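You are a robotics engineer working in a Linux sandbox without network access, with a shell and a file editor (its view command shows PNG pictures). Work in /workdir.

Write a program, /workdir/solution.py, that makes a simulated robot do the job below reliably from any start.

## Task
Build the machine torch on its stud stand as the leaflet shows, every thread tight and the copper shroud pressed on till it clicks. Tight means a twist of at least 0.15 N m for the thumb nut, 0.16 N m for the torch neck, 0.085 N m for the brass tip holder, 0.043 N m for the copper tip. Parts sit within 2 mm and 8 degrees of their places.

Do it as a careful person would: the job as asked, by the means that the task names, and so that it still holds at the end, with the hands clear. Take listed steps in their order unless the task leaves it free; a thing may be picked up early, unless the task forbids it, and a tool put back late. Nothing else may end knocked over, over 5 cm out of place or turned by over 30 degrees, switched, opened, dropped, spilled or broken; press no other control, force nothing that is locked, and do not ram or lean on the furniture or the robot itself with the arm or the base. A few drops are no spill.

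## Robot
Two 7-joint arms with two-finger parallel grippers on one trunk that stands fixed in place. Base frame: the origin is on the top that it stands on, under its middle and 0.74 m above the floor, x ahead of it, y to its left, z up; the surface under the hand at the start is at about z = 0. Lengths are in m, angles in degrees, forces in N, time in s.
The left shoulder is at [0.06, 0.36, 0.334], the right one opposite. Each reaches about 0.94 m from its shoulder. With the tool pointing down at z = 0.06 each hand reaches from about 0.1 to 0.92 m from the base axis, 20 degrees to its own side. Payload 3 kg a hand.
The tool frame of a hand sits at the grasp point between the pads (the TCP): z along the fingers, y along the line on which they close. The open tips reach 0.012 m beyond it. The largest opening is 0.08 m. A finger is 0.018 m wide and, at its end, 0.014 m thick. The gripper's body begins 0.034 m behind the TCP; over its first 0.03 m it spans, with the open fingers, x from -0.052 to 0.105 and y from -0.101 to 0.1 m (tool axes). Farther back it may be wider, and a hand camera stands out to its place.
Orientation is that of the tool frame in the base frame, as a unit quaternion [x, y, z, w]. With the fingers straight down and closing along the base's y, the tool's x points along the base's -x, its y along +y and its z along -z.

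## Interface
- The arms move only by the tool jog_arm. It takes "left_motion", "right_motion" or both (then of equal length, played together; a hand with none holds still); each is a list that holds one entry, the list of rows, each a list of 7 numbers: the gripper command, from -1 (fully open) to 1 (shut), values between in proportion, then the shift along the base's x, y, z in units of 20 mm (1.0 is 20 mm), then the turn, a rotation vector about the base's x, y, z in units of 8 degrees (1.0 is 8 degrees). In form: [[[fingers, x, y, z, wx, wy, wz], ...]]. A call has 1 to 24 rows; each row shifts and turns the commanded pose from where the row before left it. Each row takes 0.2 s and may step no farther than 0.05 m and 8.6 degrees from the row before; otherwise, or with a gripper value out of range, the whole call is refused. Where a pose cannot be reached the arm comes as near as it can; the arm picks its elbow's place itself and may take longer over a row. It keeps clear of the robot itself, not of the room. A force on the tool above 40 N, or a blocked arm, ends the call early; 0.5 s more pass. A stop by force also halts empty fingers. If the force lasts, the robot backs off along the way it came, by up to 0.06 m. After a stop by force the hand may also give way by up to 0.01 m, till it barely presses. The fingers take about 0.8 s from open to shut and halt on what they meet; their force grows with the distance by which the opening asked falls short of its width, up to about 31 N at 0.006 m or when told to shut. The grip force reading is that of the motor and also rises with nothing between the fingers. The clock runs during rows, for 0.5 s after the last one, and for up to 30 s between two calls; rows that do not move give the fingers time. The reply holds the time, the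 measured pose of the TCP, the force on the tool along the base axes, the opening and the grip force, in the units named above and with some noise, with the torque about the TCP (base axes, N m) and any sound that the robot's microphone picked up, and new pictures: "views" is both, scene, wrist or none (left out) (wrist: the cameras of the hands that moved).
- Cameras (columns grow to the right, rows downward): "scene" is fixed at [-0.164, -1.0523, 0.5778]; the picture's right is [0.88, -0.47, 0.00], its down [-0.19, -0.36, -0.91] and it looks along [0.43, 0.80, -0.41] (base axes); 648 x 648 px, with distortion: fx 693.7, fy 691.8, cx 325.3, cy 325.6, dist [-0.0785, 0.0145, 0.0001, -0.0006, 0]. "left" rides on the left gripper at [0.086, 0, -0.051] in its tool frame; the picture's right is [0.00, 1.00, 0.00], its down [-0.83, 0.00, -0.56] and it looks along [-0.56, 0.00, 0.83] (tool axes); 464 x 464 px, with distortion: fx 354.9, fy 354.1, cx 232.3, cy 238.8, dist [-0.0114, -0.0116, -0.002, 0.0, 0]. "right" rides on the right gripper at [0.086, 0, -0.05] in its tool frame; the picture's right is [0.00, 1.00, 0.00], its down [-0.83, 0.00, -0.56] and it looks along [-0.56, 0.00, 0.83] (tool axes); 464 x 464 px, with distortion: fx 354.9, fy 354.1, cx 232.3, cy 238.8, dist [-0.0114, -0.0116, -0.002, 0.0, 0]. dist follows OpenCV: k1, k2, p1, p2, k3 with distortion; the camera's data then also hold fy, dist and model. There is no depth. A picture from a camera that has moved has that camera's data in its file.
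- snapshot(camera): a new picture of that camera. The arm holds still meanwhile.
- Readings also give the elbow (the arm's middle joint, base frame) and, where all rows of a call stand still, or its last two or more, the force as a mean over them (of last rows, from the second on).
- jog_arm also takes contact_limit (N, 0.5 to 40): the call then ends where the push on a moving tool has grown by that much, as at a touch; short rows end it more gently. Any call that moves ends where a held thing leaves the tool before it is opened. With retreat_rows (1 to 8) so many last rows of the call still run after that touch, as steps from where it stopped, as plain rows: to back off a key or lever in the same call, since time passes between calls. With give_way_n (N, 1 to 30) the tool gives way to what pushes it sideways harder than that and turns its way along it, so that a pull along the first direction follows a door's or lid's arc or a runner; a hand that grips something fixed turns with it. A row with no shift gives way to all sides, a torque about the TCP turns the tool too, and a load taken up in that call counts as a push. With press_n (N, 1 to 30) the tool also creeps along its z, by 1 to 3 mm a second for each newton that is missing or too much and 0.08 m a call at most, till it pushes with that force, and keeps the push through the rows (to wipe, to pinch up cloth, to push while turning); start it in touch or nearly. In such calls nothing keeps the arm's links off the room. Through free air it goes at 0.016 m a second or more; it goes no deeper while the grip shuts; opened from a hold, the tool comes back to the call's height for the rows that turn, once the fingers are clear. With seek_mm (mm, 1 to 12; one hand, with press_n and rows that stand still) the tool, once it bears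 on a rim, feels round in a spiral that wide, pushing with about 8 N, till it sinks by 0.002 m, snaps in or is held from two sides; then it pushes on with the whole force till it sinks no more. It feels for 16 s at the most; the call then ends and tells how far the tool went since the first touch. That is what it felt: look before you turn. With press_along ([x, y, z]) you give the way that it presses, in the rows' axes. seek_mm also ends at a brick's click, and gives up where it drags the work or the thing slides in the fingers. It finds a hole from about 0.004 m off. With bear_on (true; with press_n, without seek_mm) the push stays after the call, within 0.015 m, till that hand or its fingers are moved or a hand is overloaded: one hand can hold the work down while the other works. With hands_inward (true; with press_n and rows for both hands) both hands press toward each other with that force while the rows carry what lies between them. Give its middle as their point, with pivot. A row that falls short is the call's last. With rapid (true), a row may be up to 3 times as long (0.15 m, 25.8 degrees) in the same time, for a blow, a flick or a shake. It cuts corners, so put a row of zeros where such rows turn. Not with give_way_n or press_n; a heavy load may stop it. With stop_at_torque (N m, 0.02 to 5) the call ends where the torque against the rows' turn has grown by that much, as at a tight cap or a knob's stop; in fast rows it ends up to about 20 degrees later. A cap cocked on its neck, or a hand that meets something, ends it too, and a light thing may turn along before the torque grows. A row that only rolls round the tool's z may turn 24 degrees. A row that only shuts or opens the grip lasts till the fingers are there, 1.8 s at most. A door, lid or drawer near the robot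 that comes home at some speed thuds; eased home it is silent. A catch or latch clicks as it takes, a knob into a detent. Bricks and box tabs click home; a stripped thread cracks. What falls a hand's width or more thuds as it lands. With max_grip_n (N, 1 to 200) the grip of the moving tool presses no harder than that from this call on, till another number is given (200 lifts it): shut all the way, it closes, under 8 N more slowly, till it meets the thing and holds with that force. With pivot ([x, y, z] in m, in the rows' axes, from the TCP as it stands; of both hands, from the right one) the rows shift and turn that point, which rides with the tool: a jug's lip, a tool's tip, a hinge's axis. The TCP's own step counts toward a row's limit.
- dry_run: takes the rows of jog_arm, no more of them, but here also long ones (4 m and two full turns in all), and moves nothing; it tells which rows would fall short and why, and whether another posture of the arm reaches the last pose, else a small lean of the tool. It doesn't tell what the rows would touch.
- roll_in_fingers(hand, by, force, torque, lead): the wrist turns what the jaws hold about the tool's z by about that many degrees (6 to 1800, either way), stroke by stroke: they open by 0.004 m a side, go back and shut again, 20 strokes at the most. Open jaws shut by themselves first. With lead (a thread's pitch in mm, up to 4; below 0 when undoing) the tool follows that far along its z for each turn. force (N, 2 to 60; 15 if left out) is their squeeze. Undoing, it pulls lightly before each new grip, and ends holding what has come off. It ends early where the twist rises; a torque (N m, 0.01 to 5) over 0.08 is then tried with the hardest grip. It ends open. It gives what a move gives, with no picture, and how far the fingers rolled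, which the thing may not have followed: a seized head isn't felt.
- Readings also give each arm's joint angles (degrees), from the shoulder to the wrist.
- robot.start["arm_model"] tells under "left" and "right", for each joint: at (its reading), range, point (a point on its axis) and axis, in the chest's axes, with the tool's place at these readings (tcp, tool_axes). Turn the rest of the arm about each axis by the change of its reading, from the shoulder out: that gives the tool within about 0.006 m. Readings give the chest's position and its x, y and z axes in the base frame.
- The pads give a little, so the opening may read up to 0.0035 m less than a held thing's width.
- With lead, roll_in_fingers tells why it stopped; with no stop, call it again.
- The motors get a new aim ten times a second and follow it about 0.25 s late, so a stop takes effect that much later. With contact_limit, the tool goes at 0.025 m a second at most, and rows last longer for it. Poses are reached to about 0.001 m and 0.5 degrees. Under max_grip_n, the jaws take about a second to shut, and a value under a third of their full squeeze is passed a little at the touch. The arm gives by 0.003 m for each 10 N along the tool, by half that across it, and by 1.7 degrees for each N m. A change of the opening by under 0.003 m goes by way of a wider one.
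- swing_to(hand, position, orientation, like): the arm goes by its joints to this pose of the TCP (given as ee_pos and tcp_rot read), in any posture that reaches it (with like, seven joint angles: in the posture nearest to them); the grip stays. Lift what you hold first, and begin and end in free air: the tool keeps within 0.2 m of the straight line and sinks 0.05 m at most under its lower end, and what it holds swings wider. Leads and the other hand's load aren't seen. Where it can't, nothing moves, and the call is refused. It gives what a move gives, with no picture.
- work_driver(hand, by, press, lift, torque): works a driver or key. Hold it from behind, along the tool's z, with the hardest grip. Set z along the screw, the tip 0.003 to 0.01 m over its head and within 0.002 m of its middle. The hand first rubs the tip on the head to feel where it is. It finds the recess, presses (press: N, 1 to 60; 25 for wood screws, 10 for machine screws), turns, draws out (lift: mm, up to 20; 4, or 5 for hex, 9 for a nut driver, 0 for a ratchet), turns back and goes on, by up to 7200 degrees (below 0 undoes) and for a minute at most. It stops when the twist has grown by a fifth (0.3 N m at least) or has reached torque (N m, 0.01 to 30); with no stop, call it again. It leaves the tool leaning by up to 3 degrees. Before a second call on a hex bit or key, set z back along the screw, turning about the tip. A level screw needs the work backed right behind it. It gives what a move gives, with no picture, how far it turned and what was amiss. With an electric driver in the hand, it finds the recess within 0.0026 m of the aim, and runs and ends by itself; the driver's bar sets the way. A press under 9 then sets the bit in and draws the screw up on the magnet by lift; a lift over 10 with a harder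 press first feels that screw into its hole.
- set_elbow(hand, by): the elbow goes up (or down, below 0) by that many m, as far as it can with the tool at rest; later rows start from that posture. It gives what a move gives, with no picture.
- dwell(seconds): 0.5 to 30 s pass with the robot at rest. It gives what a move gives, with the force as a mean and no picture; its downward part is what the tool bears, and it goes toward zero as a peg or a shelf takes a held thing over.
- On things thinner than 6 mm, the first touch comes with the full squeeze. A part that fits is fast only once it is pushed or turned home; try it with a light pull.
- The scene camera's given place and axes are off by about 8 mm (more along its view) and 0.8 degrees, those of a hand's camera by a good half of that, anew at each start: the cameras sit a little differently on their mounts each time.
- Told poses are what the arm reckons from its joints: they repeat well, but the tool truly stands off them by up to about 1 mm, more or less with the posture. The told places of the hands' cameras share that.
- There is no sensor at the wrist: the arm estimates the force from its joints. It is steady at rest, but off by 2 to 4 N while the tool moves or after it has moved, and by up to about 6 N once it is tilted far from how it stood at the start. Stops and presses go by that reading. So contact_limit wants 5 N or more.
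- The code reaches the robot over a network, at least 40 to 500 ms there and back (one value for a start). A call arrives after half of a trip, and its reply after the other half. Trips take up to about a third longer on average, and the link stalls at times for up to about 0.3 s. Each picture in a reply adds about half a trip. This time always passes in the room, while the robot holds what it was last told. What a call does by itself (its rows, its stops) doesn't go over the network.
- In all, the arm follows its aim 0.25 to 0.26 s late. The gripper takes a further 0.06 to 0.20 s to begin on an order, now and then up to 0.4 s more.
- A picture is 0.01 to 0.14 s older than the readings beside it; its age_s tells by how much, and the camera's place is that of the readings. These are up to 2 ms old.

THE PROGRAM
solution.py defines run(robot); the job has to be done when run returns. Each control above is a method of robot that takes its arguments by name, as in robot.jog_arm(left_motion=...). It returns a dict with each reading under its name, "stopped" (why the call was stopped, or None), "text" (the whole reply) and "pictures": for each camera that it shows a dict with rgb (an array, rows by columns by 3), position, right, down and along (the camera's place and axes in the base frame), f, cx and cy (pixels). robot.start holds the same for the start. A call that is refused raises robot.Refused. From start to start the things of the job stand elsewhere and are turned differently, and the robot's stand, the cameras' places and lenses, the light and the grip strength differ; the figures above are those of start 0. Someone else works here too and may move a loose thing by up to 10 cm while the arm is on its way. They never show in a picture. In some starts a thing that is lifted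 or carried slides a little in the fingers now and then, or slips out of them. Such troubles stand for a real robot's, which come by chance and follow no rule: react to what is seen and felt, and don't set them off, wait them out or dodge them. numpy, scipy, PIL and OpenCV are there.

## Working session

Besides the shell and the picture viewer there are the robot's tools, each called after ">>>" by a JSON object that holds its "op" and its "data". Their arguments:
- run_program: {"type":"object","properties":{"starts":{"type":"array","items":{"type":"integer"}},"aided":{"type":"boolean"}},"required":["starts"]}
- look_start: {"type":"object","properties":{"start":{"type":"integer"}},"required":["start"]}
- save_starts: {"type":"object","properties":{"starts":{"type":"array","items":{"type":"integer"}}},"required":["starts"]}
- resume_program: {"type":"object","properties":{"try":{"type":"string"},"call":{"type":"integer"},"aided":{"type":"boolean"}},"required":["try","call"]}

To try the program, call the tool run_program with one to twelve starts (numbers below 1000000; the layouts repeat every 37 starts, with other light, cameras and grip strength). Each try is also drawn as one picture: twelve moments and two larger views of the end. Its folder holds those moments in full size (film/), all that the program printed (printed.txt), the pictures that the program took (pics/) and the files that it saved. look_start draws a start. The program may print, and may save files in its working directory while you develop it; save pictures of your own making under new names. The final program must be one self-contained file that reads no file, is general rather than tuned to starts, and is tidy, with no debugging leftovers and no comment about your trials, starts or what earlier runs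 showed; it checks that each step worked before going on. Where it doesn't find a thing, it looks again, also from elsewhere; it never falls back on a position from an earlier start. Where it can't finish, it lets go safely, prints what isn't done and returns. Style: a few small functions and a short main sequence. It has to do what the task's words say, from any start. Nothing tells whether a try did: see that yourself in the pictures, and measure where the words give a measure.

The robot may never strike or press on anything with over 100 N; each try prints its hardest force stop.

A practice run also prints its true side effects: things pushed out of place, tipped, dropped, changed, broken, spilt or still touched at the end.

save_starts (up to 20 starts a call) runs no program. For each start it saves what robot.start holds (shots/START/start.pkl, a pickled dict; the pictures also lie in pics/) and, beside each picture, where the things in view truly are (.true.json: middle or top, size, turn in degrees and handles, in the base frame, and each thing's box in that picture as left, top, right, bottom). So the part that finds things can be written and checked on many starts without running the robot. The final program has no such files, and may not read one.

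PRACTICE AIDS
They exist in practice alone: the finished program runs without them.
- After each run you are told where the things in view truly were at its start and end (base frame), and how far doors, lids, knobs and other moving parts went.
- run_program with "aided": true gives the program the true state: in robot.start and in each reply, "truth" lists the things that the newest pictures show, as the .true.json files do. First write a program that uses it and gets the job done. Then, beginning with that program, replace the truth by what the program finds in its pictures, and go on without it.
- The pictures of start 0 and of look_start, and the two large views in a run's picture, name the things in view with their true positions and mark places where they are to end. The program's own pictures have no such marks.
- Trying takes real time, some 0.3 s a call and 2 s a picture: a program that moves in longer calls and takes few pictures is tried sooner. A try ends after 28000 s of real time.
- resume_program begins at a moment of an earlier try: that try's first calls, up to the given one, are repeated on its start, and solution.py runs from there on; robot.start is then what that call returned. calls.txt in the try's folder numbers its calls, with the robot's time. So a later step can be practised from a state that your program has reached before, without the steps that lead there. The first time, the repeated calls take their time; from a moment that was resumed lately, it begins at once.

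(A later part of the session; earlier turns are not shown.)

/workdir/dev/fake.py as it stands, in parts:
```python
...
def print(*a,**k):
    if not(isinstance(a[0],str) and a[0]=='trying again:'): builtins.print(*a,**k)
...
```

View /tmp/hid_a.png

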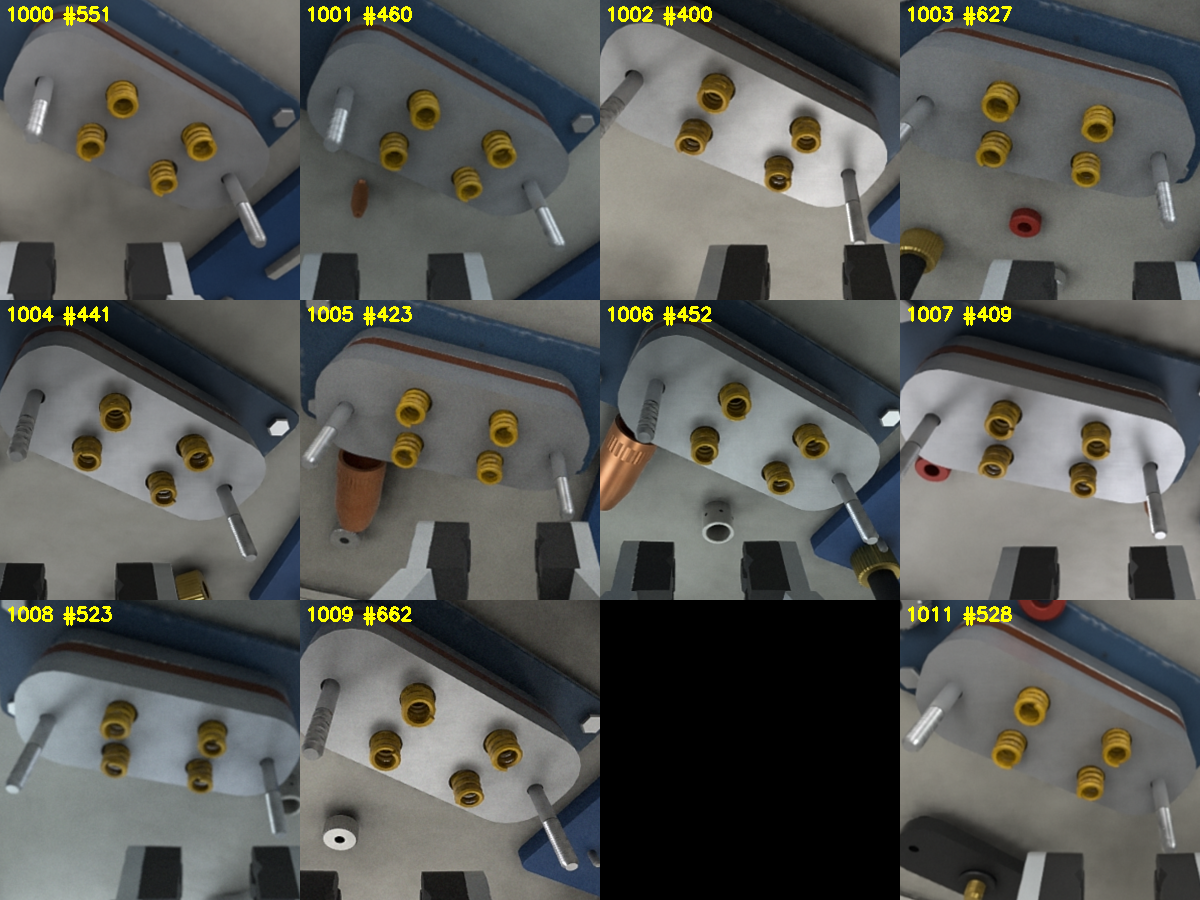

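View /tmp/hid_b.png

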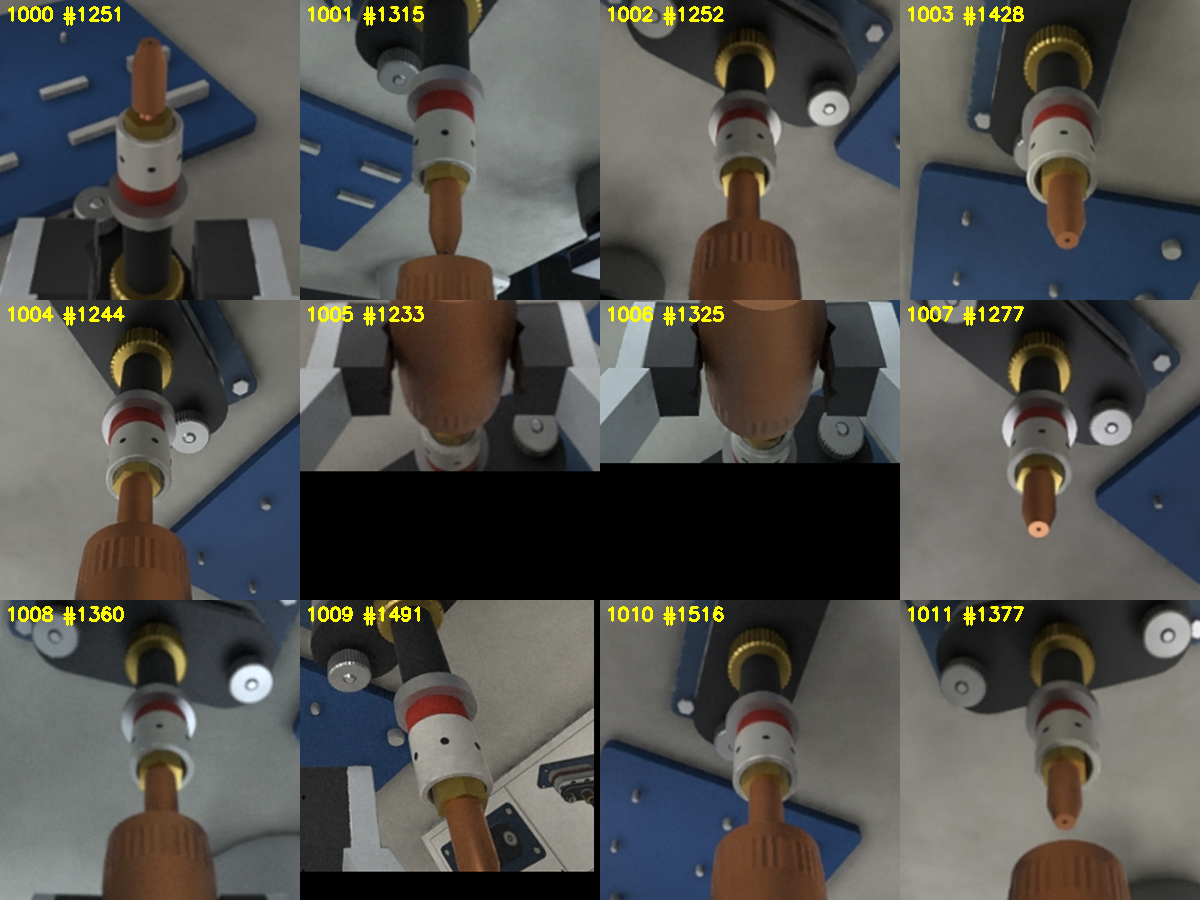

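```bash
cd /workdir && cat > /tmp/sheet.py <<'E'
import glob,cv2,numpy as np,json,os,sys
def sheet(items,out,cols=5,size=290):
    ims=[]
    for s,f in items:
        im=cv2.resize(cv2.imread(f),(size,size),interpolation=cv2.INTER_AREA); cv2.putText(im,f'{s} {os.path.basename(f)[:-4]}',(5,18),0,0.55,(0,255,255),2); ims.append(im)
    while len(ims)%cols: ims.append(np.zeros_like(ims[0]))
    cv2.imwrite(out,np.vstack([np.hstack(ims[i:i+cols]) for i in range(0,len(ims),cols)]))
def pics(s,a,b,run='035'):
    P=sorted(glob.glob(f'/workdir/runs/{run}_start{s}/pics/*.png'),key=lambda f:int(os.path.basename(f).split('_')[0]))
    return [(s,f) for f in P if a<=int(os.path.basename(f).split('_')[0])<=b]
E
python - <<'E'
exec(open('/tmp/sheet.py').read())
def near(items,y0,z,d):
    return [(s,f) for s,f in items if np.linalg.norm(np.array(json.load(open(f[:-3]+'json'))['position'])-[0.29,y0,z])<d]
a=near(pics(1010,380,640),-.18,.06,.19); print(len(a),[os.path.basename(f) for _,f in a])
b=near(pics(1005,1160,1228),-.08,.17,.22)[:5]; c=near(pics(1006,1250,1320),.02,.17,.22)[:5]
sheet(a[-15:]+b+c,'/tmp/s1.png')
d=pics(1010,1180,1400); print(len(d))
sheet(d[::max(1,len(d)//25)][:30],'/tmp/s2.png',6,240)
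E
grep -n -i "stop\|force" runs/035_start1007/calls.txt | head
```

```text
36 ['380_left.png', '383_left.png', '390_left.png', '416_left.png', '419_left.png', '421_left.png', '427_left.png', '432_left.png', '435_left.png', '439_left.png', '447_left.png', '449_left.png', '456_left.png', '462_left.png', '473_left.png', '476_left.png', '479_left.png', '488_left.png', '522_right.png', '525_right.png', '528_right.png', '536_right.png', '548_left.png', '553_left.png', '560_left.png', '566_left.png', '573_left.png', '579_left.png', '586_left.png', '592_left.png', '599_left.png', '605_left.png', '612_left.png', '618_left.png', '624_left.png', '633_left.png']
41
```

View /tmp/s1.png

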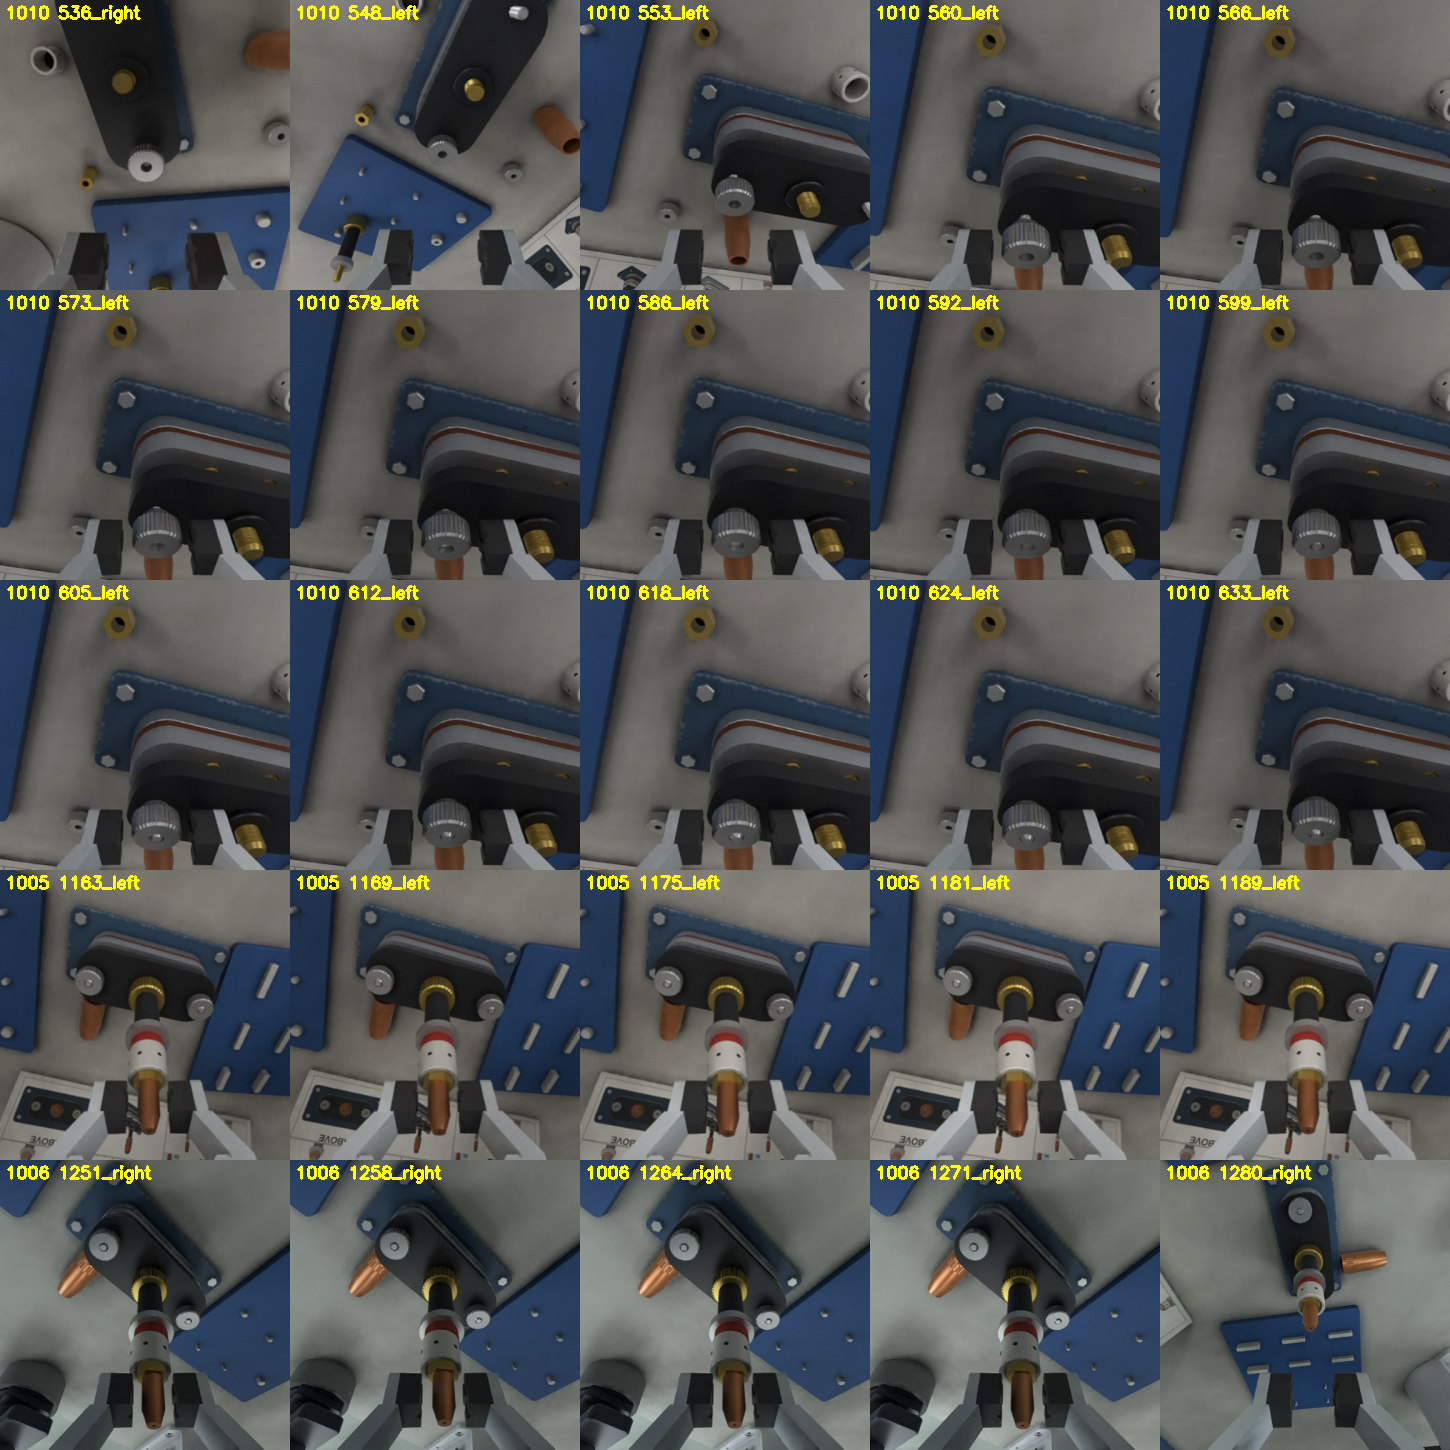

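View /tmp/s2.png

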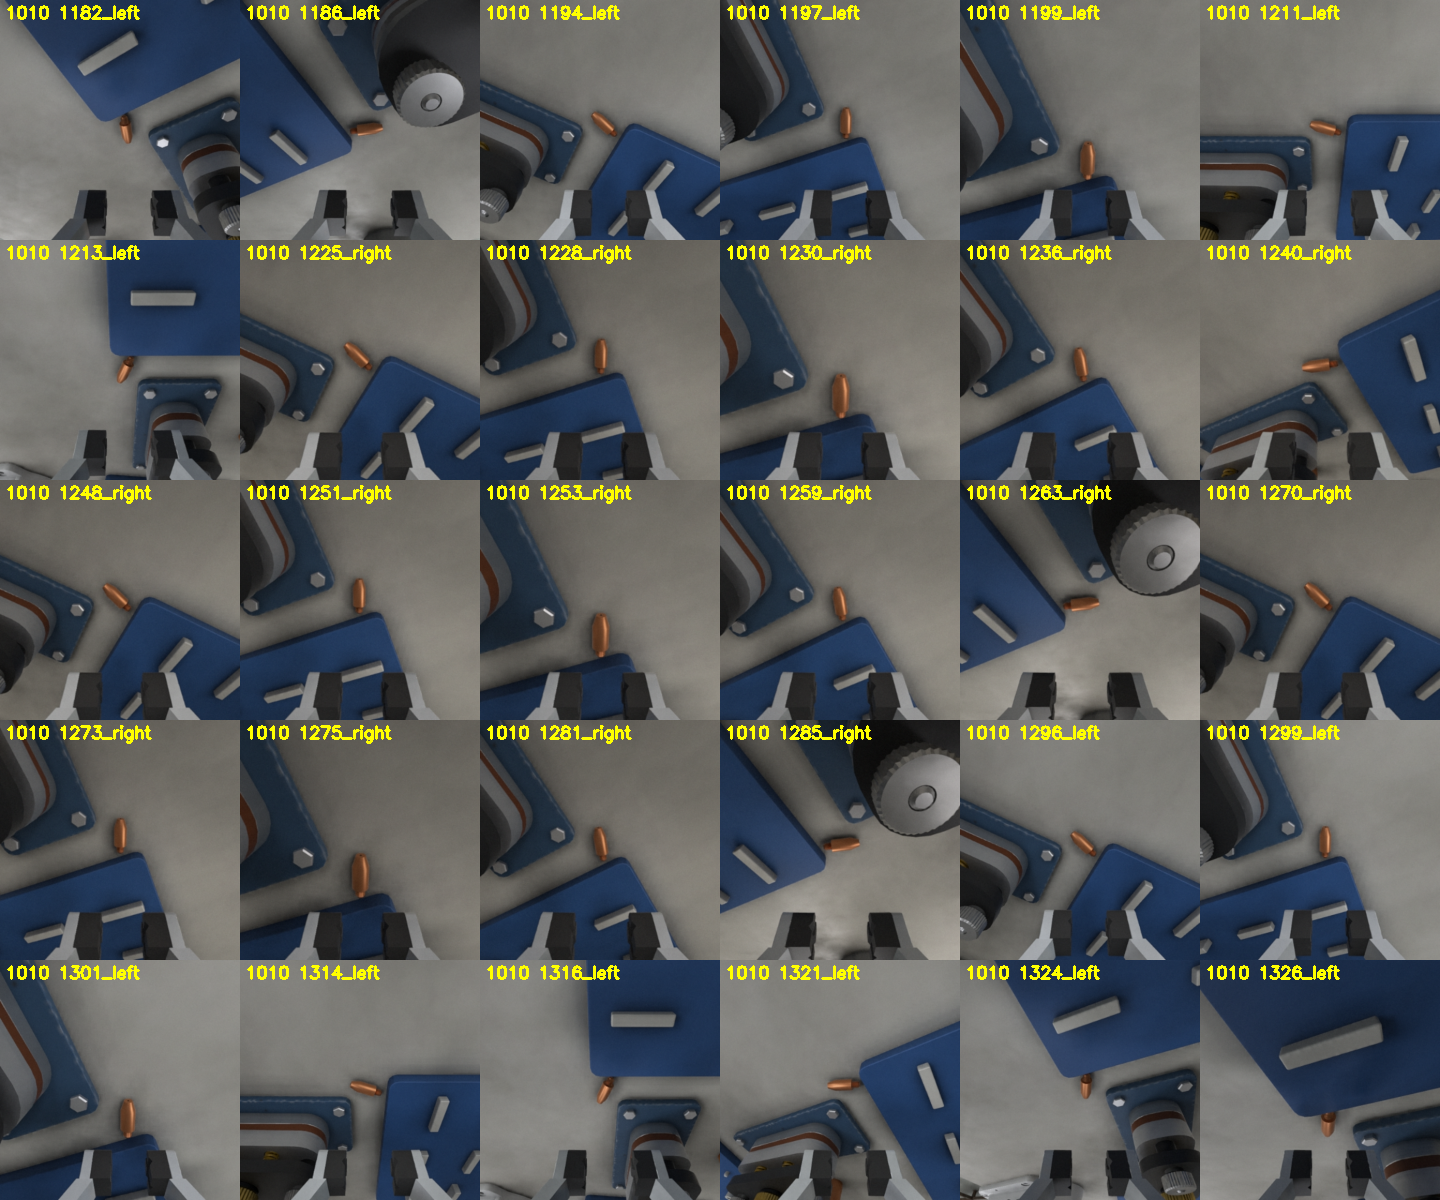

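```bash
cd /workdir && cat src/f_plan.py | sed -n 1,200p
```

```text
# ------------------------------------------------------------------ planning

DOWN = np.diag([-1.0, 1, -1])   # the axes of a tool that points down
STANDOFF = 0.075                # from here a hand goes straight to a part
RAKE, RAKE_GAP = "torch neck", 0.005   # the part that draws others out of corners, and how far behind them it begins
HOLD = np.dtype([("T", float, (4, 4)), ("width", float), ("pitch", float), ("cost", float)])   # T: the tool in the part's frame


def opening_for(kind):
    return SHAPES[kind].width + 9 * MM


def backed(tools, by):
    return tools @ pose([0, 0, -by])


def tilt_of(tools):
    return np.degrees(np.arccos(np.clip(-tools[..., 2, 2], -1, 1)))


def band_holds(shape, band, yaw, scant):
    """The ways to hold a part by one of its solids, that far round from a flat; if scant, also by the very fingertips."""
    step = MM * (1 if scant else max(1, round((band.z1 - band.z0) / MM / 8)))
    asides = [0, -14, 14, -30, 30] if band.a else range(-8, 9, 2) if scant else [0, -5, 5] if band.r0 < 6 * MM else [0, -4, 4]
    heights = np.arange(band.z0 - (3 + 4 * scant) * MM, band.z1 + (4 + 4 * scant) * MM, step)
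    pitch, x, z = grid(np.arange(-170, 181, 10), np.array(asides) * MM, heights).T
    T = backed(pose(np.column_stack([x, 0 * x, z]), turn(Y, pitch) @ DOWN), 4 * MM)
    line = np.arange(band.z0 + 0.25 * MM, band.z1, 0.5 * MM)
    on_pad = (line[:, None] * UP + (np.clip(x, -band.a, band.a)[:, None] * X - T[:, :3, 3])[:, None]) @ T[:, :3, :3]
    inside = np.minimum(9 * MM - np.abs(on_pad[..., 0]), 10 * MM - np.abs(on_pad[..., 2] - 2 * MM))
    touch = np.clip(inside / (3 * MM), 0, 1)
    length = touch.sum(1) / 2   # mm of the band that lie well on the pads
    lever = np.hypot(touch @ line / np.maximum(touch.sum(1), 1) - shape.height / 2, x * (band.a > 0))
    width = 2 * (band.b + band.r0) / math.cos(math.radians(yaw))
    cost = np.maximum(0, 12 - length) / 6 + lever / 0.04 + 2 * (1 - width / shape.width) + np.abs(x) * 100 * (band.a == 0)
    hand = gripper_balls(width)
    T = pose(R=turn(UP, yaw + 90 * (band.a < shape.solids[0].a))) @ T   # a spigot on a plate is taken lengthwise
    P = apply(T, hand[:, :3])
    margins = np.where(hand[:, 3] > 0.01, 4 * MM, -0.5 * MM)
    clear = (shape.distance(P) - hand[:, 3] > margins).all(1) & (length > (1 if scant else 3.5))
    for wider in (solid for solid in shape.solids if solid.b + solid.r0 > band.b + band.r0 + MM):
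        clear &= (wider.distance(P) - hand[:, 3]).min(1) > 1.5 * MM
    return np.array(list(zip(T, [width] * len(T), pitch, cost + abs(yaw) / 12)), HOLD)[clear]


@lru_cache(maxsize=None)
def holds(kind, scant=False):
    shape = SHAPES[kind]
    bands = [s for s in shape.solids if s.r0 == s.r1 > 4 * MM and s.x == 0 and (scant or s.a == shape.solids[0].a)]
    options = [band_holds(shape, band, yaw, scant) for band in bands for yaw in ((0, -15, 15, 30) if band.hexagon else (0,))]
    return np.sort(np.concatenate(options), order="cost")


def symmetries(kind):
    """The turns about its middle that leave a part as it is."""
    shape = SHAPES[kind]
    yaws = turn(UP, np.arange(0, 360, 180 if kind in PLATES else 15 if shape.round else 60))
    R = np.concatenate([yaws, yaws @ turn(X, 180)]) if kind in TWO_ENDED else yaws
    return pose(shape.middle, R) @ pose(-shape.middle)


def hand_room(cell, tools, opening, skip):
    """What speaks against the open hand going to each of the tool poses; infinite where it has no room."""
    cost = np.zeros(len(tools))
    for back, least, weight in ((0, 0.4, 0.1), (7, 1, 0.25), (18, 1.5, 0.1), (35, 2, 0.05), (55, 2, 0.05)):
        left = np.flatnonzero(np.isfinite(cost))
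        if len(left):
            gap = cell.hand_gap(backed(tools[left], back * MM), opening, skip, 6 * MM) / MM
            cost[left] += np.where(gap < least + (cell.mishaps % 3 == 2), np.inf, weight * (6 - gap))
    return cost


def reachable(cell, arms, tools, starts, costs, opening, skip, most=4000):
    """Those tool poses that have room and are in reach, the best first: (cost, index, arm, posture at its start)."""
    order = np.argsort(costs)[:min(np.isfinite(costs).sum(), most)]
    pool = []
    for some in np.split(order, [n for n in (100, 300, 700, *range(1500, most, 1250)) if n < len(order)]):
        room = hand_room(cell, tools[some], opening, skip)
        ceiling = costs[some].max(initial=0) + 3
        some, room = some[np.isfinite(room)], room[np.isfinite(room)]
        for arm in arms if len(some) else ():
            index, Q, effort = arm.ways_in(tools[some], starts[some], opening)
            effort = effort + 2 * cell.whim(2)[cell.arms.index(arm)]
            pool += zip(costs[some[index]] + room[index] + effort, some[index], [arm] * len(Q), Q)
        pool.sort(key=lambda way: way[0])
        while pool and pool[0][0] < ceiling:
            yield pool.pop(0)
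    yield from pool


def awkwardness(tools):
    """What speaks against setting a part down with the tool at these slants."""
    tilt = tilt_of(tools)
    return np.where(tilt > 100, np.inf, np.minimum(tilt / 12, 2 + tilt / 90))


def placing_holds(cell, kind, options, seats, skip):
    """Those holds by which the part can be set down on one of the seats, with that in their cost."""
    tools = (seats[::1 + len(seats) // 13, None] @ options["T"]).reshape(-1, 4, 4)
    cost = awkwardness(tools)
    cost[cost < np.inf] += hand_room(cell, tools[cost < np.inf], opening_for(kind), skip)
    options = options.copy()
    options["cost"] += cost.reshape(-1, max(len(options), 1)).min(0, initial=np.inf)
    return np.sort(options[np.isfinite(options["cost"])], order="cost")


def taking_holds(cell, kind, seats, skip=()):
    """The best few holds of each pitch for a hand that takes the part over to set it on one of the seats."""
    options = placing_holds(cell, kind, holds(kind)[tilt_of(seats[0] @ holds(kind)["T"]) < 35], seats, skip)
    rank = np.array([(options["pitch"][:i] == pitch).sum() for i, pitch in enumerate(options["pitch"])])
    return options[np.argsort(rank + 0.1 * options["cost"])[:40]]


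def clear_height(cell, seat, kind):
    """How far above the seat a part is clear of the things round it."""
    near = [thing for thing in cell.things if thing.distance(seat[None, :3, 3], 0.2)[0] < SHAPES[kind].radius + 0.05]
    bottom = Thing(kind, seat).box[0][2]
    return max([0] + [thing.box[1][2] - bottom for thing in near if thing.kind in PARTS + FIXTURES]) + 0.022


def lookout(tools, height):
    """Where a tool waits, over its place, so that its camera sees the place."""
    return shifted(tools, height * UP - 0.05 * np.sin(np.radians(tilt_of(tools)))[..., None] ** 2 * tools[..., :3, 2])


def ways_to_put(arm, load, seats, skip=(), count=5, short=0.0):
    """Ways to bring a part that is held like the load to the seats, or that much short of them: (first posture, seat)."""
    tools = shifted(seats @ inv(load.T), short * UP)
    starts = lookout(tools, clear_height(arm.cell, seats[0], load.kind) - 5 * short)
    ways = reachable(arm.cell, [arm], tools, starts, awkwardness(tools) + arm.cell.whim(len(tools)), opening_for(load.kind), skip)
    return [(posture, seats[k]) for _, k, _, posture in islice(ways, count)]


def hands_gap(giver, giver_opening, takers, taker_opening):
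    """The gap between one hand and another, for each pose of the other."""
    a, b = (gripper_balls(opening).astype(np.float32) for opening in (giver_opening, taker_opening))
    return ball_gap(apply((inv(giver) @ takers).astype(np.float32), b[:, :3]), b[:, 3], a[:, :3], a[:, 3])


def partners(kind, giver, options):
    """Those holds (with T in the part's frame) by which one hand can take the part from another, and their turns."""
    opening, S = opening_for(kind), symmetries(kind)
    turns, index = np.repeat(S, len(options), 0), np.tile(np.arange(len(options)), len(S))
    takers = options[index]
    for giver_back, taker_back in ((0, 0), (0, 10), (10, 0), (0, 25), (25, 0), (0, 50)):
        gap = hands_gap(backed(giver, giver_back * MM), opening, backed(turns @ takers["T"], taker_back * MM), opening)
        takers["cost"] += np.maximum(0, 6 * MM - gap) * 100
        takers, turns = takers[gap > 1.5 * MM], turns[gap > 1.5 * MM]
        if not len(takers):
            break
    order = np.argsort(takers["cost"])
    return takers[order], turns[order]


def plan_pick(cell, thing, seats, skip, scant=False):
    """The best way to take up the part, for the seats if any: (cost, arm, posture, the part's pose turned to suit, hold)."""
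    kind, poses = thing.kind, thing.T @ symmetries(thing.kind)
    options, flattest = holds(kind, scant), 82 if scant else 50
    options = options[(tilt_of(poses[:, None] @ options["T"]) < flattest).any(0)]
    direct, takers = options, options[:0]
    if seats is not None:
        direct, takers = placing_holds(cell, kind, options, seats, skip), taking_holds(cell, kind, seats, skip)
        options["cost"] += takers["cost"].min(initial=np.inf) + 6
        options = np.concatenate([direct, options])

    @lru_cache(maxsize=None)
    def sequel(arm, h):
        """What speaks against the rest of the way, with that arm and hold."""
        if h >= len(direct):
            return 0 if len(partners(kind, options["T"][h], takers)[0]) else np.inf
        if seats is None:
            return 0
        ways = ways_to_put(arm, Thing(kind, inv(options["T"][h])), seats, skip, 1)
        return arm.strain(ways[0][0]) if ways else np.inf

    tools = (poses[:, None] @ options["T"]).reshape(-1, 4, 4)
    costs = np.tile(options["cost"], len(poses)) + (tilt_of(tools) / 30) ** 2 + cell.whim(len(tools))
    costs[(tilt_of(tools) > flattest) | (apply(tools, [[-0.009, 0, 0.012], [0.009, 0, 0.012]])[..., 2].min(1) < 0)] = np.inf
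    starts, most, best = backed(tools, STANDOFF), 80000 if scant else 4000, None
    for cost, k, arm, posture in reachable(cell, cell.arms, tools, starts, costs, opening_for(kind), skip, most):
        s, h = divmod(k, len(options))
        if cost + sequel(arm, h) < (best[0] if best else np.inf):
            best = cost + sequel(arm, h), arm, posture, poses[s], options[h]
        if best and best[0] < cost + 0.8 or sequel.cache_info().currsize > (40 if best else 100):
            break
    return best


def meetings(giver, between, count=150):
    """Poses of the giving tool, all over the space between the arms, with the taking tool at between from it."""
    rng, toward = np.random.default_rng(0), unit(giver.other.foot - giver.foot)
    spread = angle(UP, between[:3, 2])
    points = rng.uniform([0.24, -0.14, 0.16], [0.42, 0.14, 0.34], (count, 3))
    normal = unit(np.cross(UP, between[:3, 2]) + 1e-6 * X)
    own = np.column_stack([np.cross(normal, UP), normal, UP])
    R = (turn(UP, rng.uniform(-50, 50, count)) @ turn(toward, rng.uniform(-25, 25, count))
         @ turn(np.cross(toward, UP), spread * rng.uniform(0.4, 0.9, count)) @ frame(0 * UP, -UP, -toward)[:3, :3] @ own.T)
    return pose(points, R)
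```

```bash
cd /workdir && sed -n 1,210p src/g_work.py
```

```text
# ------------------------------------------------------------------ handling

STILL = [[1, 0, 0, 0, 0, 0, 0]] * 2   # rows in which a hand that holds something stands still
FIRM = 31                             # N


@dataclass
class Place:
    """Where a part is to go: its seats, how far above them it begins to go on and ends, and the thing under them."""
    seats: np.ndarray
    entry: float
    base: Thing


def squeeze(kind):
    return FIRM if kind in PLATES + LONG_PARTS else 16 if kind == "insulator ring" else 25


def close_in(arm, tool):
    """Takes the open fingers the last bit of their way, and eases off if their tips touch down a little early."""
    arm.reach(backed(tool, 0.012), contact_limit=10)
    arm.slide(tool, contact_limit=8)
    short = (tool - arm.T)[:3, 3] @ tool[:3, 2]
    if apart(arm.T, tool)[0] > 3.5 * MM:
        raise Mishap(f"the {arm.side} hand is held up")
    if short > 1.5 * MM:
        arm.slide(backed(tool, short + 0.3 * MM))


def home_in(arm, thing, hold, others):
    """From the standoff, measures the part on the way in. Gives the tool pose for the hold."""
    level = angle(thing.axis, UP) % 90 < 0.1 or angle(thing.axis, UP) % 90 > 89.9
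    spread = (1.5, 1.5, 1) + (0.001 if level else 1.5,) * 2 + (3,)
    known = replace(thing)
    arm.reach(backed(thing.T @ hold, STANDOFF))
    views = look_across(arm)
    for back in (STANDOFF, 0.03):
        if back < STANDOFF:
            arm.reach(backed(thing.T @ hold, back))
        views.append(look(arm))
        seen = track(known, views, spread, others)
        note('   home_in', round(seen.score, 2), round(rate(seen, views[-1:], others, TRUST), 2), ((seen.middle - known.middle) * 1000).round(1), turn_of(seen.T[:3, :3] @ known.T[:3, :3].T).round(1), off_truth(arm.cell, seen))
        if not in_sight(seen, views[-1], others):
            raise Mishap(f"the {thing.kind} is not where it was")
        thing.T = grounded(seen)
    return thing.T @ hold


def grip(arm, thing, width):
    """Shuts the fingers on the part, which is the arm's load from then on."""
    arm.set_fingers(0, max_grip_n=squeeze(thing.kind))
    if not width - 3.5 * MM < arm.gap < width + 2.5 * MM:
        arm.set_fingers(opening_for(thing.kind))
        raise Mishap(f"the fingers did not shut on the {thing.kind}")
    arm.load, arm.held, arm.up = Thing(thing.kind, inv(arm.T) @ thing.T), arm.gap, arm.T[2, :3]
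    arm.load.T[1, 3] -= arm.load.middle[1]


def check_grip(arm, view, pushed=False):
    """Measures how the load sits in the fingers. It slides up or down; that it has turned needs a push or clear signs."""
    known, pads = arm.carried[0], arm.T @ pose([0, 0, 6 * MM])
    ups = [arm.T[2, :3]] + [arm.up] * (angle(arm.up, arm.T[2, :3]) > 20)
    slides = [(0.05 + 3 * abs(x), 0.5, 0.05 + 3 * abs(z)) for x, _, z in ups]
    slides += [tuple(np.max(slides, 0))] * (len(ups) > 1)
    yaw, others = 0.001 if known.shape.round else 0.5, arm.cell.around(known)
    slid = max((track(known, [view], (*slide, 0.05, 0.1, yaw), others, pads) for slide in slides), key=lambda seen: seen.score)
    turned = track(known, [view], (*np.add(slides[-1], [0.5, 0, 0.5]), 0.5, 8, yaw), others, pads)
    seen = turned if turned.score > slid.score * (1.15 if pushed else 1.4) else slid
    note('   check_grip', round(slid.score, 2), round(turned.score, 2), ((slid.middle - known.middle) @ pads[:3, :3] * 1000).round(1), ((turned.middle - known.middle) @ pads[:3, :3] * 1000).round(1), (turn_of(turned.T[:3, :3] @ known.T[:3, :3].T) @ pads[:3, :3]).round(1)[1], 'TURNED' * (seen is turned), off_truth(arm.cell, seen))
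    if not in_sight(seen, view, others):
        raise Mishap(f"the {known.kind} has shifted in the fingers")
    if seen is slid and np.abs((seen.middle - known.middle) @ pads[:3, [0, 2]]).max() < 1.5 * MM:
        seen = fit(known, [view], (0.03, 0.4, 0.03, 0.05, 0.1, yaw), others, pads)
    arm.load.T, arm.up = inv(arm.T) @ seen.T, ups[0]


def lift(arm):
    """Raises the load till it is clear of what it stood on or between."""
    cell, held = arm.cell, arm.carried[0]
    rises = np.arange(0.015, 0.13, 0.005)
    gaps = cell.distance(apply(held.T, held.shape.skin) + rises[:, None, None] * UP).min(1)
    arm.slide(shifted(arm.T, rises[np.argmax(gaps > 0.012)] * UP), speed=0.4)
    arm.back_off(0.03)
    view = look(arm)
    check_grip(arm, view)
    arm.load.T = inv(arm.T) @ right_way_round(arm.carried[0], [view], cell.around(arm.carried[0]), doubt=1.3).T


def let_go(arm):
    """Opens the fingers and draws the hand back. Gives the part that it held."""
    thing, arm.load = arm.carried[0], None
    arm.set_fingers(opening_for(thing.kind))
    arm.back_off(0.015, speed=0.3)
    arm.back_off(0.045)
    return thing


def pick(cell, thing, plan):
    _, arm, posture, thing.T, hold = plan
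    note('PICK', thing.kind, arm.side, round(plan[0], 1), hold["pitch"], (hold["T"][:3, 3] * 1000).round(1), round(float(tilt_of(thing.T @ hold["T"]))))
    arm.other.make_room(thing.middle)
    arm.set_fingers(opening_for(thing.kind))
    if not arm.travel(posture):
        raise Mishap(f"the hand finds no way to the {thing.kind}")
    tools = home_in(arm, thing, hold["T"], cell.around(thing)) @ pose(np.outer([0, -1, 1, -2, 2], Y) * MM)
    close_in(arm, tools[cell.hand_gap(tools, arm.gap, [thing], 2.5 * MM).argmax()])   # a little off centre, in a tight spot
    grip(arm, thing, hold["width"])
    cell.things.remove(thing)
    lift(arm)
    return arm


def hand_over(giver, seats):
    """Passes the load to the other hand, which takes it so that it can go on the seats."""
    taker, kind = giver.other, giver.load.kind
    taker.set_fingers(opening_for(kind))
    for giver_q, taker_q, giver.load.T, hold in islice(plan_handover(giver, seats), 6):
        note('HANDOVER', giver_q.round(), taker_q.round(), hold["pitch"], (hold["T"][:3, 3] * 1000).round(1))
        taker.make_room(giver.chain.forward(giver_q)[0][0, :3, 3])
        if giver.travel(giver_q) and taker.travel(taker_q):
            break
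    else:
        raise Mishap(f"the hands find no way to pass the {kind} on")
    check_grip(giver, look(giver))
    thing = giver.carried[0]
    close_in(taker, home_in(taker, thing, hold["T"], []))
    grip(taker, thing, hold["width"])
    let_go(giver)
    taker.back_off(0.03)
    giver.make_room(seats[0, :3, 3])
    check_grip(taker, look(taker))
    return taker


def as_seen(cell, base, views):
    """The small move that takes a thing from where it is known to be to where these views show it."""
    found = track(base, views, (1.2, 1.2, 0.8, 0.001, 0.001, 0.001 if base.shape.round else 0.5), cell.around(base))
    note('   as seen', len(views), round(found.score, 2), ((found.middle - base.middle) * 1000).round(1), turn_of(found.T[:3, :3] @ base.T[:3, :3].T).round(2))
    return found.T @ inv(base.T) if found.score > FAINT / 2 else pose()


def aim(arm, place, seat):
    """Brings the load over the seat, measuring both by the camera. Gives the seat as this hand sees it."""
    cell, kind = arm.cell, arm.load.kind
    high = clear_height(cell, seat, kind)
    arm.slide(lookout(seat @ inv(arm.load.T), high))
    views = look_across(arm)
    for heights in ([high, place.entry + 0.006], [place.entry + 0.003]):
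        views.append(look(arm))
        check_grip(arm, views[-1])
        seen = as_seen(cell, place.base, views) @ seat
        tool = seen @ inv(arm.load.T)
        if cell.hand_gap(np.array([tool, backed(tool, 0.06)]), arm.gap).min() < -5 * MM:
            raise Mishap(f"the hand has no room for the {kind} as it sits in the fingers")
        for height in heights:
            (arm.slide if height == high else arm.reach)(shifted(tool, height * UP))
    return seen


def sink(arm, seat, force):
    """Lowers the load to the seat, slowly at the end, till it meets something."""
    for height, speed in ((5 * MM, 0.08), (-2.5 * MM, 0.035)):
        drop = arm.carried[0].T[2, 3] - seat[2, 3] - height
        if drop > MM and arm.slide(shifted(arm.aim, -drop * UP), speed, contact_limit=force)["stopped"]:
            break


def lower(arm, seat, entry):
    """Lowers the load into or over what it goes on; if it meets a rim, feels for the hole. Tells whether it is down."""
    def height():
        return 0 if arm.cell.clicked else arm.carried[0].T[2, 3] - seat[2, 3]

    enough, arm.cell.clicked = np.clip(entry / 2, 1.7 * MM, 3.2 * MM), False
    sink(arm, seat, 6)
    note('   lower', round(height() * 1000, 1), 'of', round(entry * 1000, 1), ((arm.carried[0].T[:2, 3] - seat[:2, 3]) * 1000).round(1))
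    if height() > enough and "out of reach" in arm.cell.readings["text"]:
        raise Mishap(f"the {arm.side} arm does not reach down to the {arm.load.kind}'s place")
    for _ in range(2):
        if height() > enough:
            arm.jog(STILL, press_n=8, seek_mm=3, press_along=[0, 0, -1])
            check_grip(arm, look(arm), pushed=True)
            note('   sought', round(height() * 1000, 1), ((arm.carried[0].T[:2, 3] - seat[:2, 3]) * 1000).round(1))
            if angle(arm.carried[0].axis, seat[:3, 2]) > 6 and not arm.cell.clicked:
                return False
        if enough < height() < entry - 3 * MM:
            sink(arm, seat, 12)
            note('   lower', round(height() * 1000, 1))
    return height() < enough


def put(arm, place):
    """Brings the load onto its place, by way of the other hand if need be. Gives the arm that holds it, and the seat."""
    def ways():
        return ways_to_put(arm, arm.load, place.seats) or ways_to_put(arm, arm.load, place.seats, short=2 * MM)

    if not ways():
        arm = hand_over(arm, place.seats)
    arm.other.make_room(place.seats[0, :3, 3])
    seat = next((seat for posture, seat in ways() if arm.travel(posture)), None)
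    if seat is None:
        raise Mishap(f"the hand finds no way to set the {arm.load.kind} down")
    note('PUT', arm.load.kind, arm.side, arm.q.round())
    for _ in range(3):
        seen = aim(arm, place, seat)
        if lower(arm, seen, place.entry):
            return arm, seen
        rise = clear_height(arm.cell, seat, arm.load.kind) + seat[2, 3] - arm.carried[0].T[2, 3]
        arm.slide(shifted(arm.T, rise * UP), speed=0.3)
    raise Mishap(f"the {arm.load.kind} does not go on")
```

```bash
cd /workdir && grep -n "board" src/*.py; grep -n "def add_fixtures" -A40 src/*.py | cut -d- -f3- | head -80; python - <<'E'
exec(open('/tmp/sheet.py').read())
sheet(pics(1010,414,462)[:15],'/tmp/s1.png')
E
```

```text
src/b_shapes.py:215:def board(length, width, pegs, ribs=()):
src/b_shapes.py:221:    "plate board": board(261, 234, [(x, y, 6) for x in (-100.7, -50.7) for y in (-42.9, 27)],
src/b_shapes.py:223:    "neck board": board(201, 219, [(-69, 74.5, 14), (-9, 74.5, 17), (61, 44.7, 20.5), (-69, -0.5, 7), (-9, -0.5, 7),
src/b_shapes.py:248:FIXTURES = ("stand", "neck board", "plate board")
src/c_vision.py:417:    """Adds to the known things the stand and the boards, where they are missing and the views show them."""
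src/f_plan.py:296:    rises = [2.5, 14] if top - bottom > 0.018 else [2.5]   # the second clears a board
src/f_plan.py:329:    """For a few spots on the table or a board, well clear of everything, the poses of the part with its bottom there."""
src/f_plan.py:335:    on_board = filled[..., 0] & (cell.distance(points[..., 0, :], [t for t in cell.things if "board" not in t.kind]) < -0.002)
src/f_plan.py:337:                     for mask in (~filled[..., 0], on_board)]) * 0.004 - radius
src/h_build.py:243:    """Finds the leaflet, the stand, the boards and the parts, keeping high over the table till then."""
src/c_vision.py:416:def add_fixtures(views, known):
    """Adds to the known things the stand and the boards, where they are missing and the views show them."""
    for kind in (kind for kind in FIXTURES if lacking(kind, known)):
        best = Thing(kind, pose())
        for thing in candidates(kind, views, known, 10):
            best = max(best, thing, key=lambda option: option.score)
            if best.score > 0.5:
                break
        if best.score > SURE:
            known.append(best)


def take_stock(views, known, mistaken=()):
    """Adds to the known things those missing parts that the views show. Where kinds compete, the best fit wins."""
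    def worth(thing):
        return thing.score / (1 + 0.5 * any(m.kind == thing.kind and apart(m.T, thing.T)[0] < 0.015 for m in mistaken))

    for group in (PLATES, LONG_PARTS, SMALL_PARTS, PARTS):
        found = [thing for kind in group if lacking(kind, known)
                 for thing in candidates(kind, views, known, lacking(kind, known) + 2 + 2 * (not SHAPES[kind].hues))]
        while found := [thing for thing in found if lacking(thing.kind, known) and worth(thing) > LIKELY]:
            known.append(max(found, key=worth))
            found.remove(known[-1])
            for i, thing in enumerate(found):
                if known[-1].distance(thing.middle[None], 0.2)[0] < thing.shape.size + 0.02:
                    found[i] = refit(thing, nearest_views(views, thing.middle), known)
```

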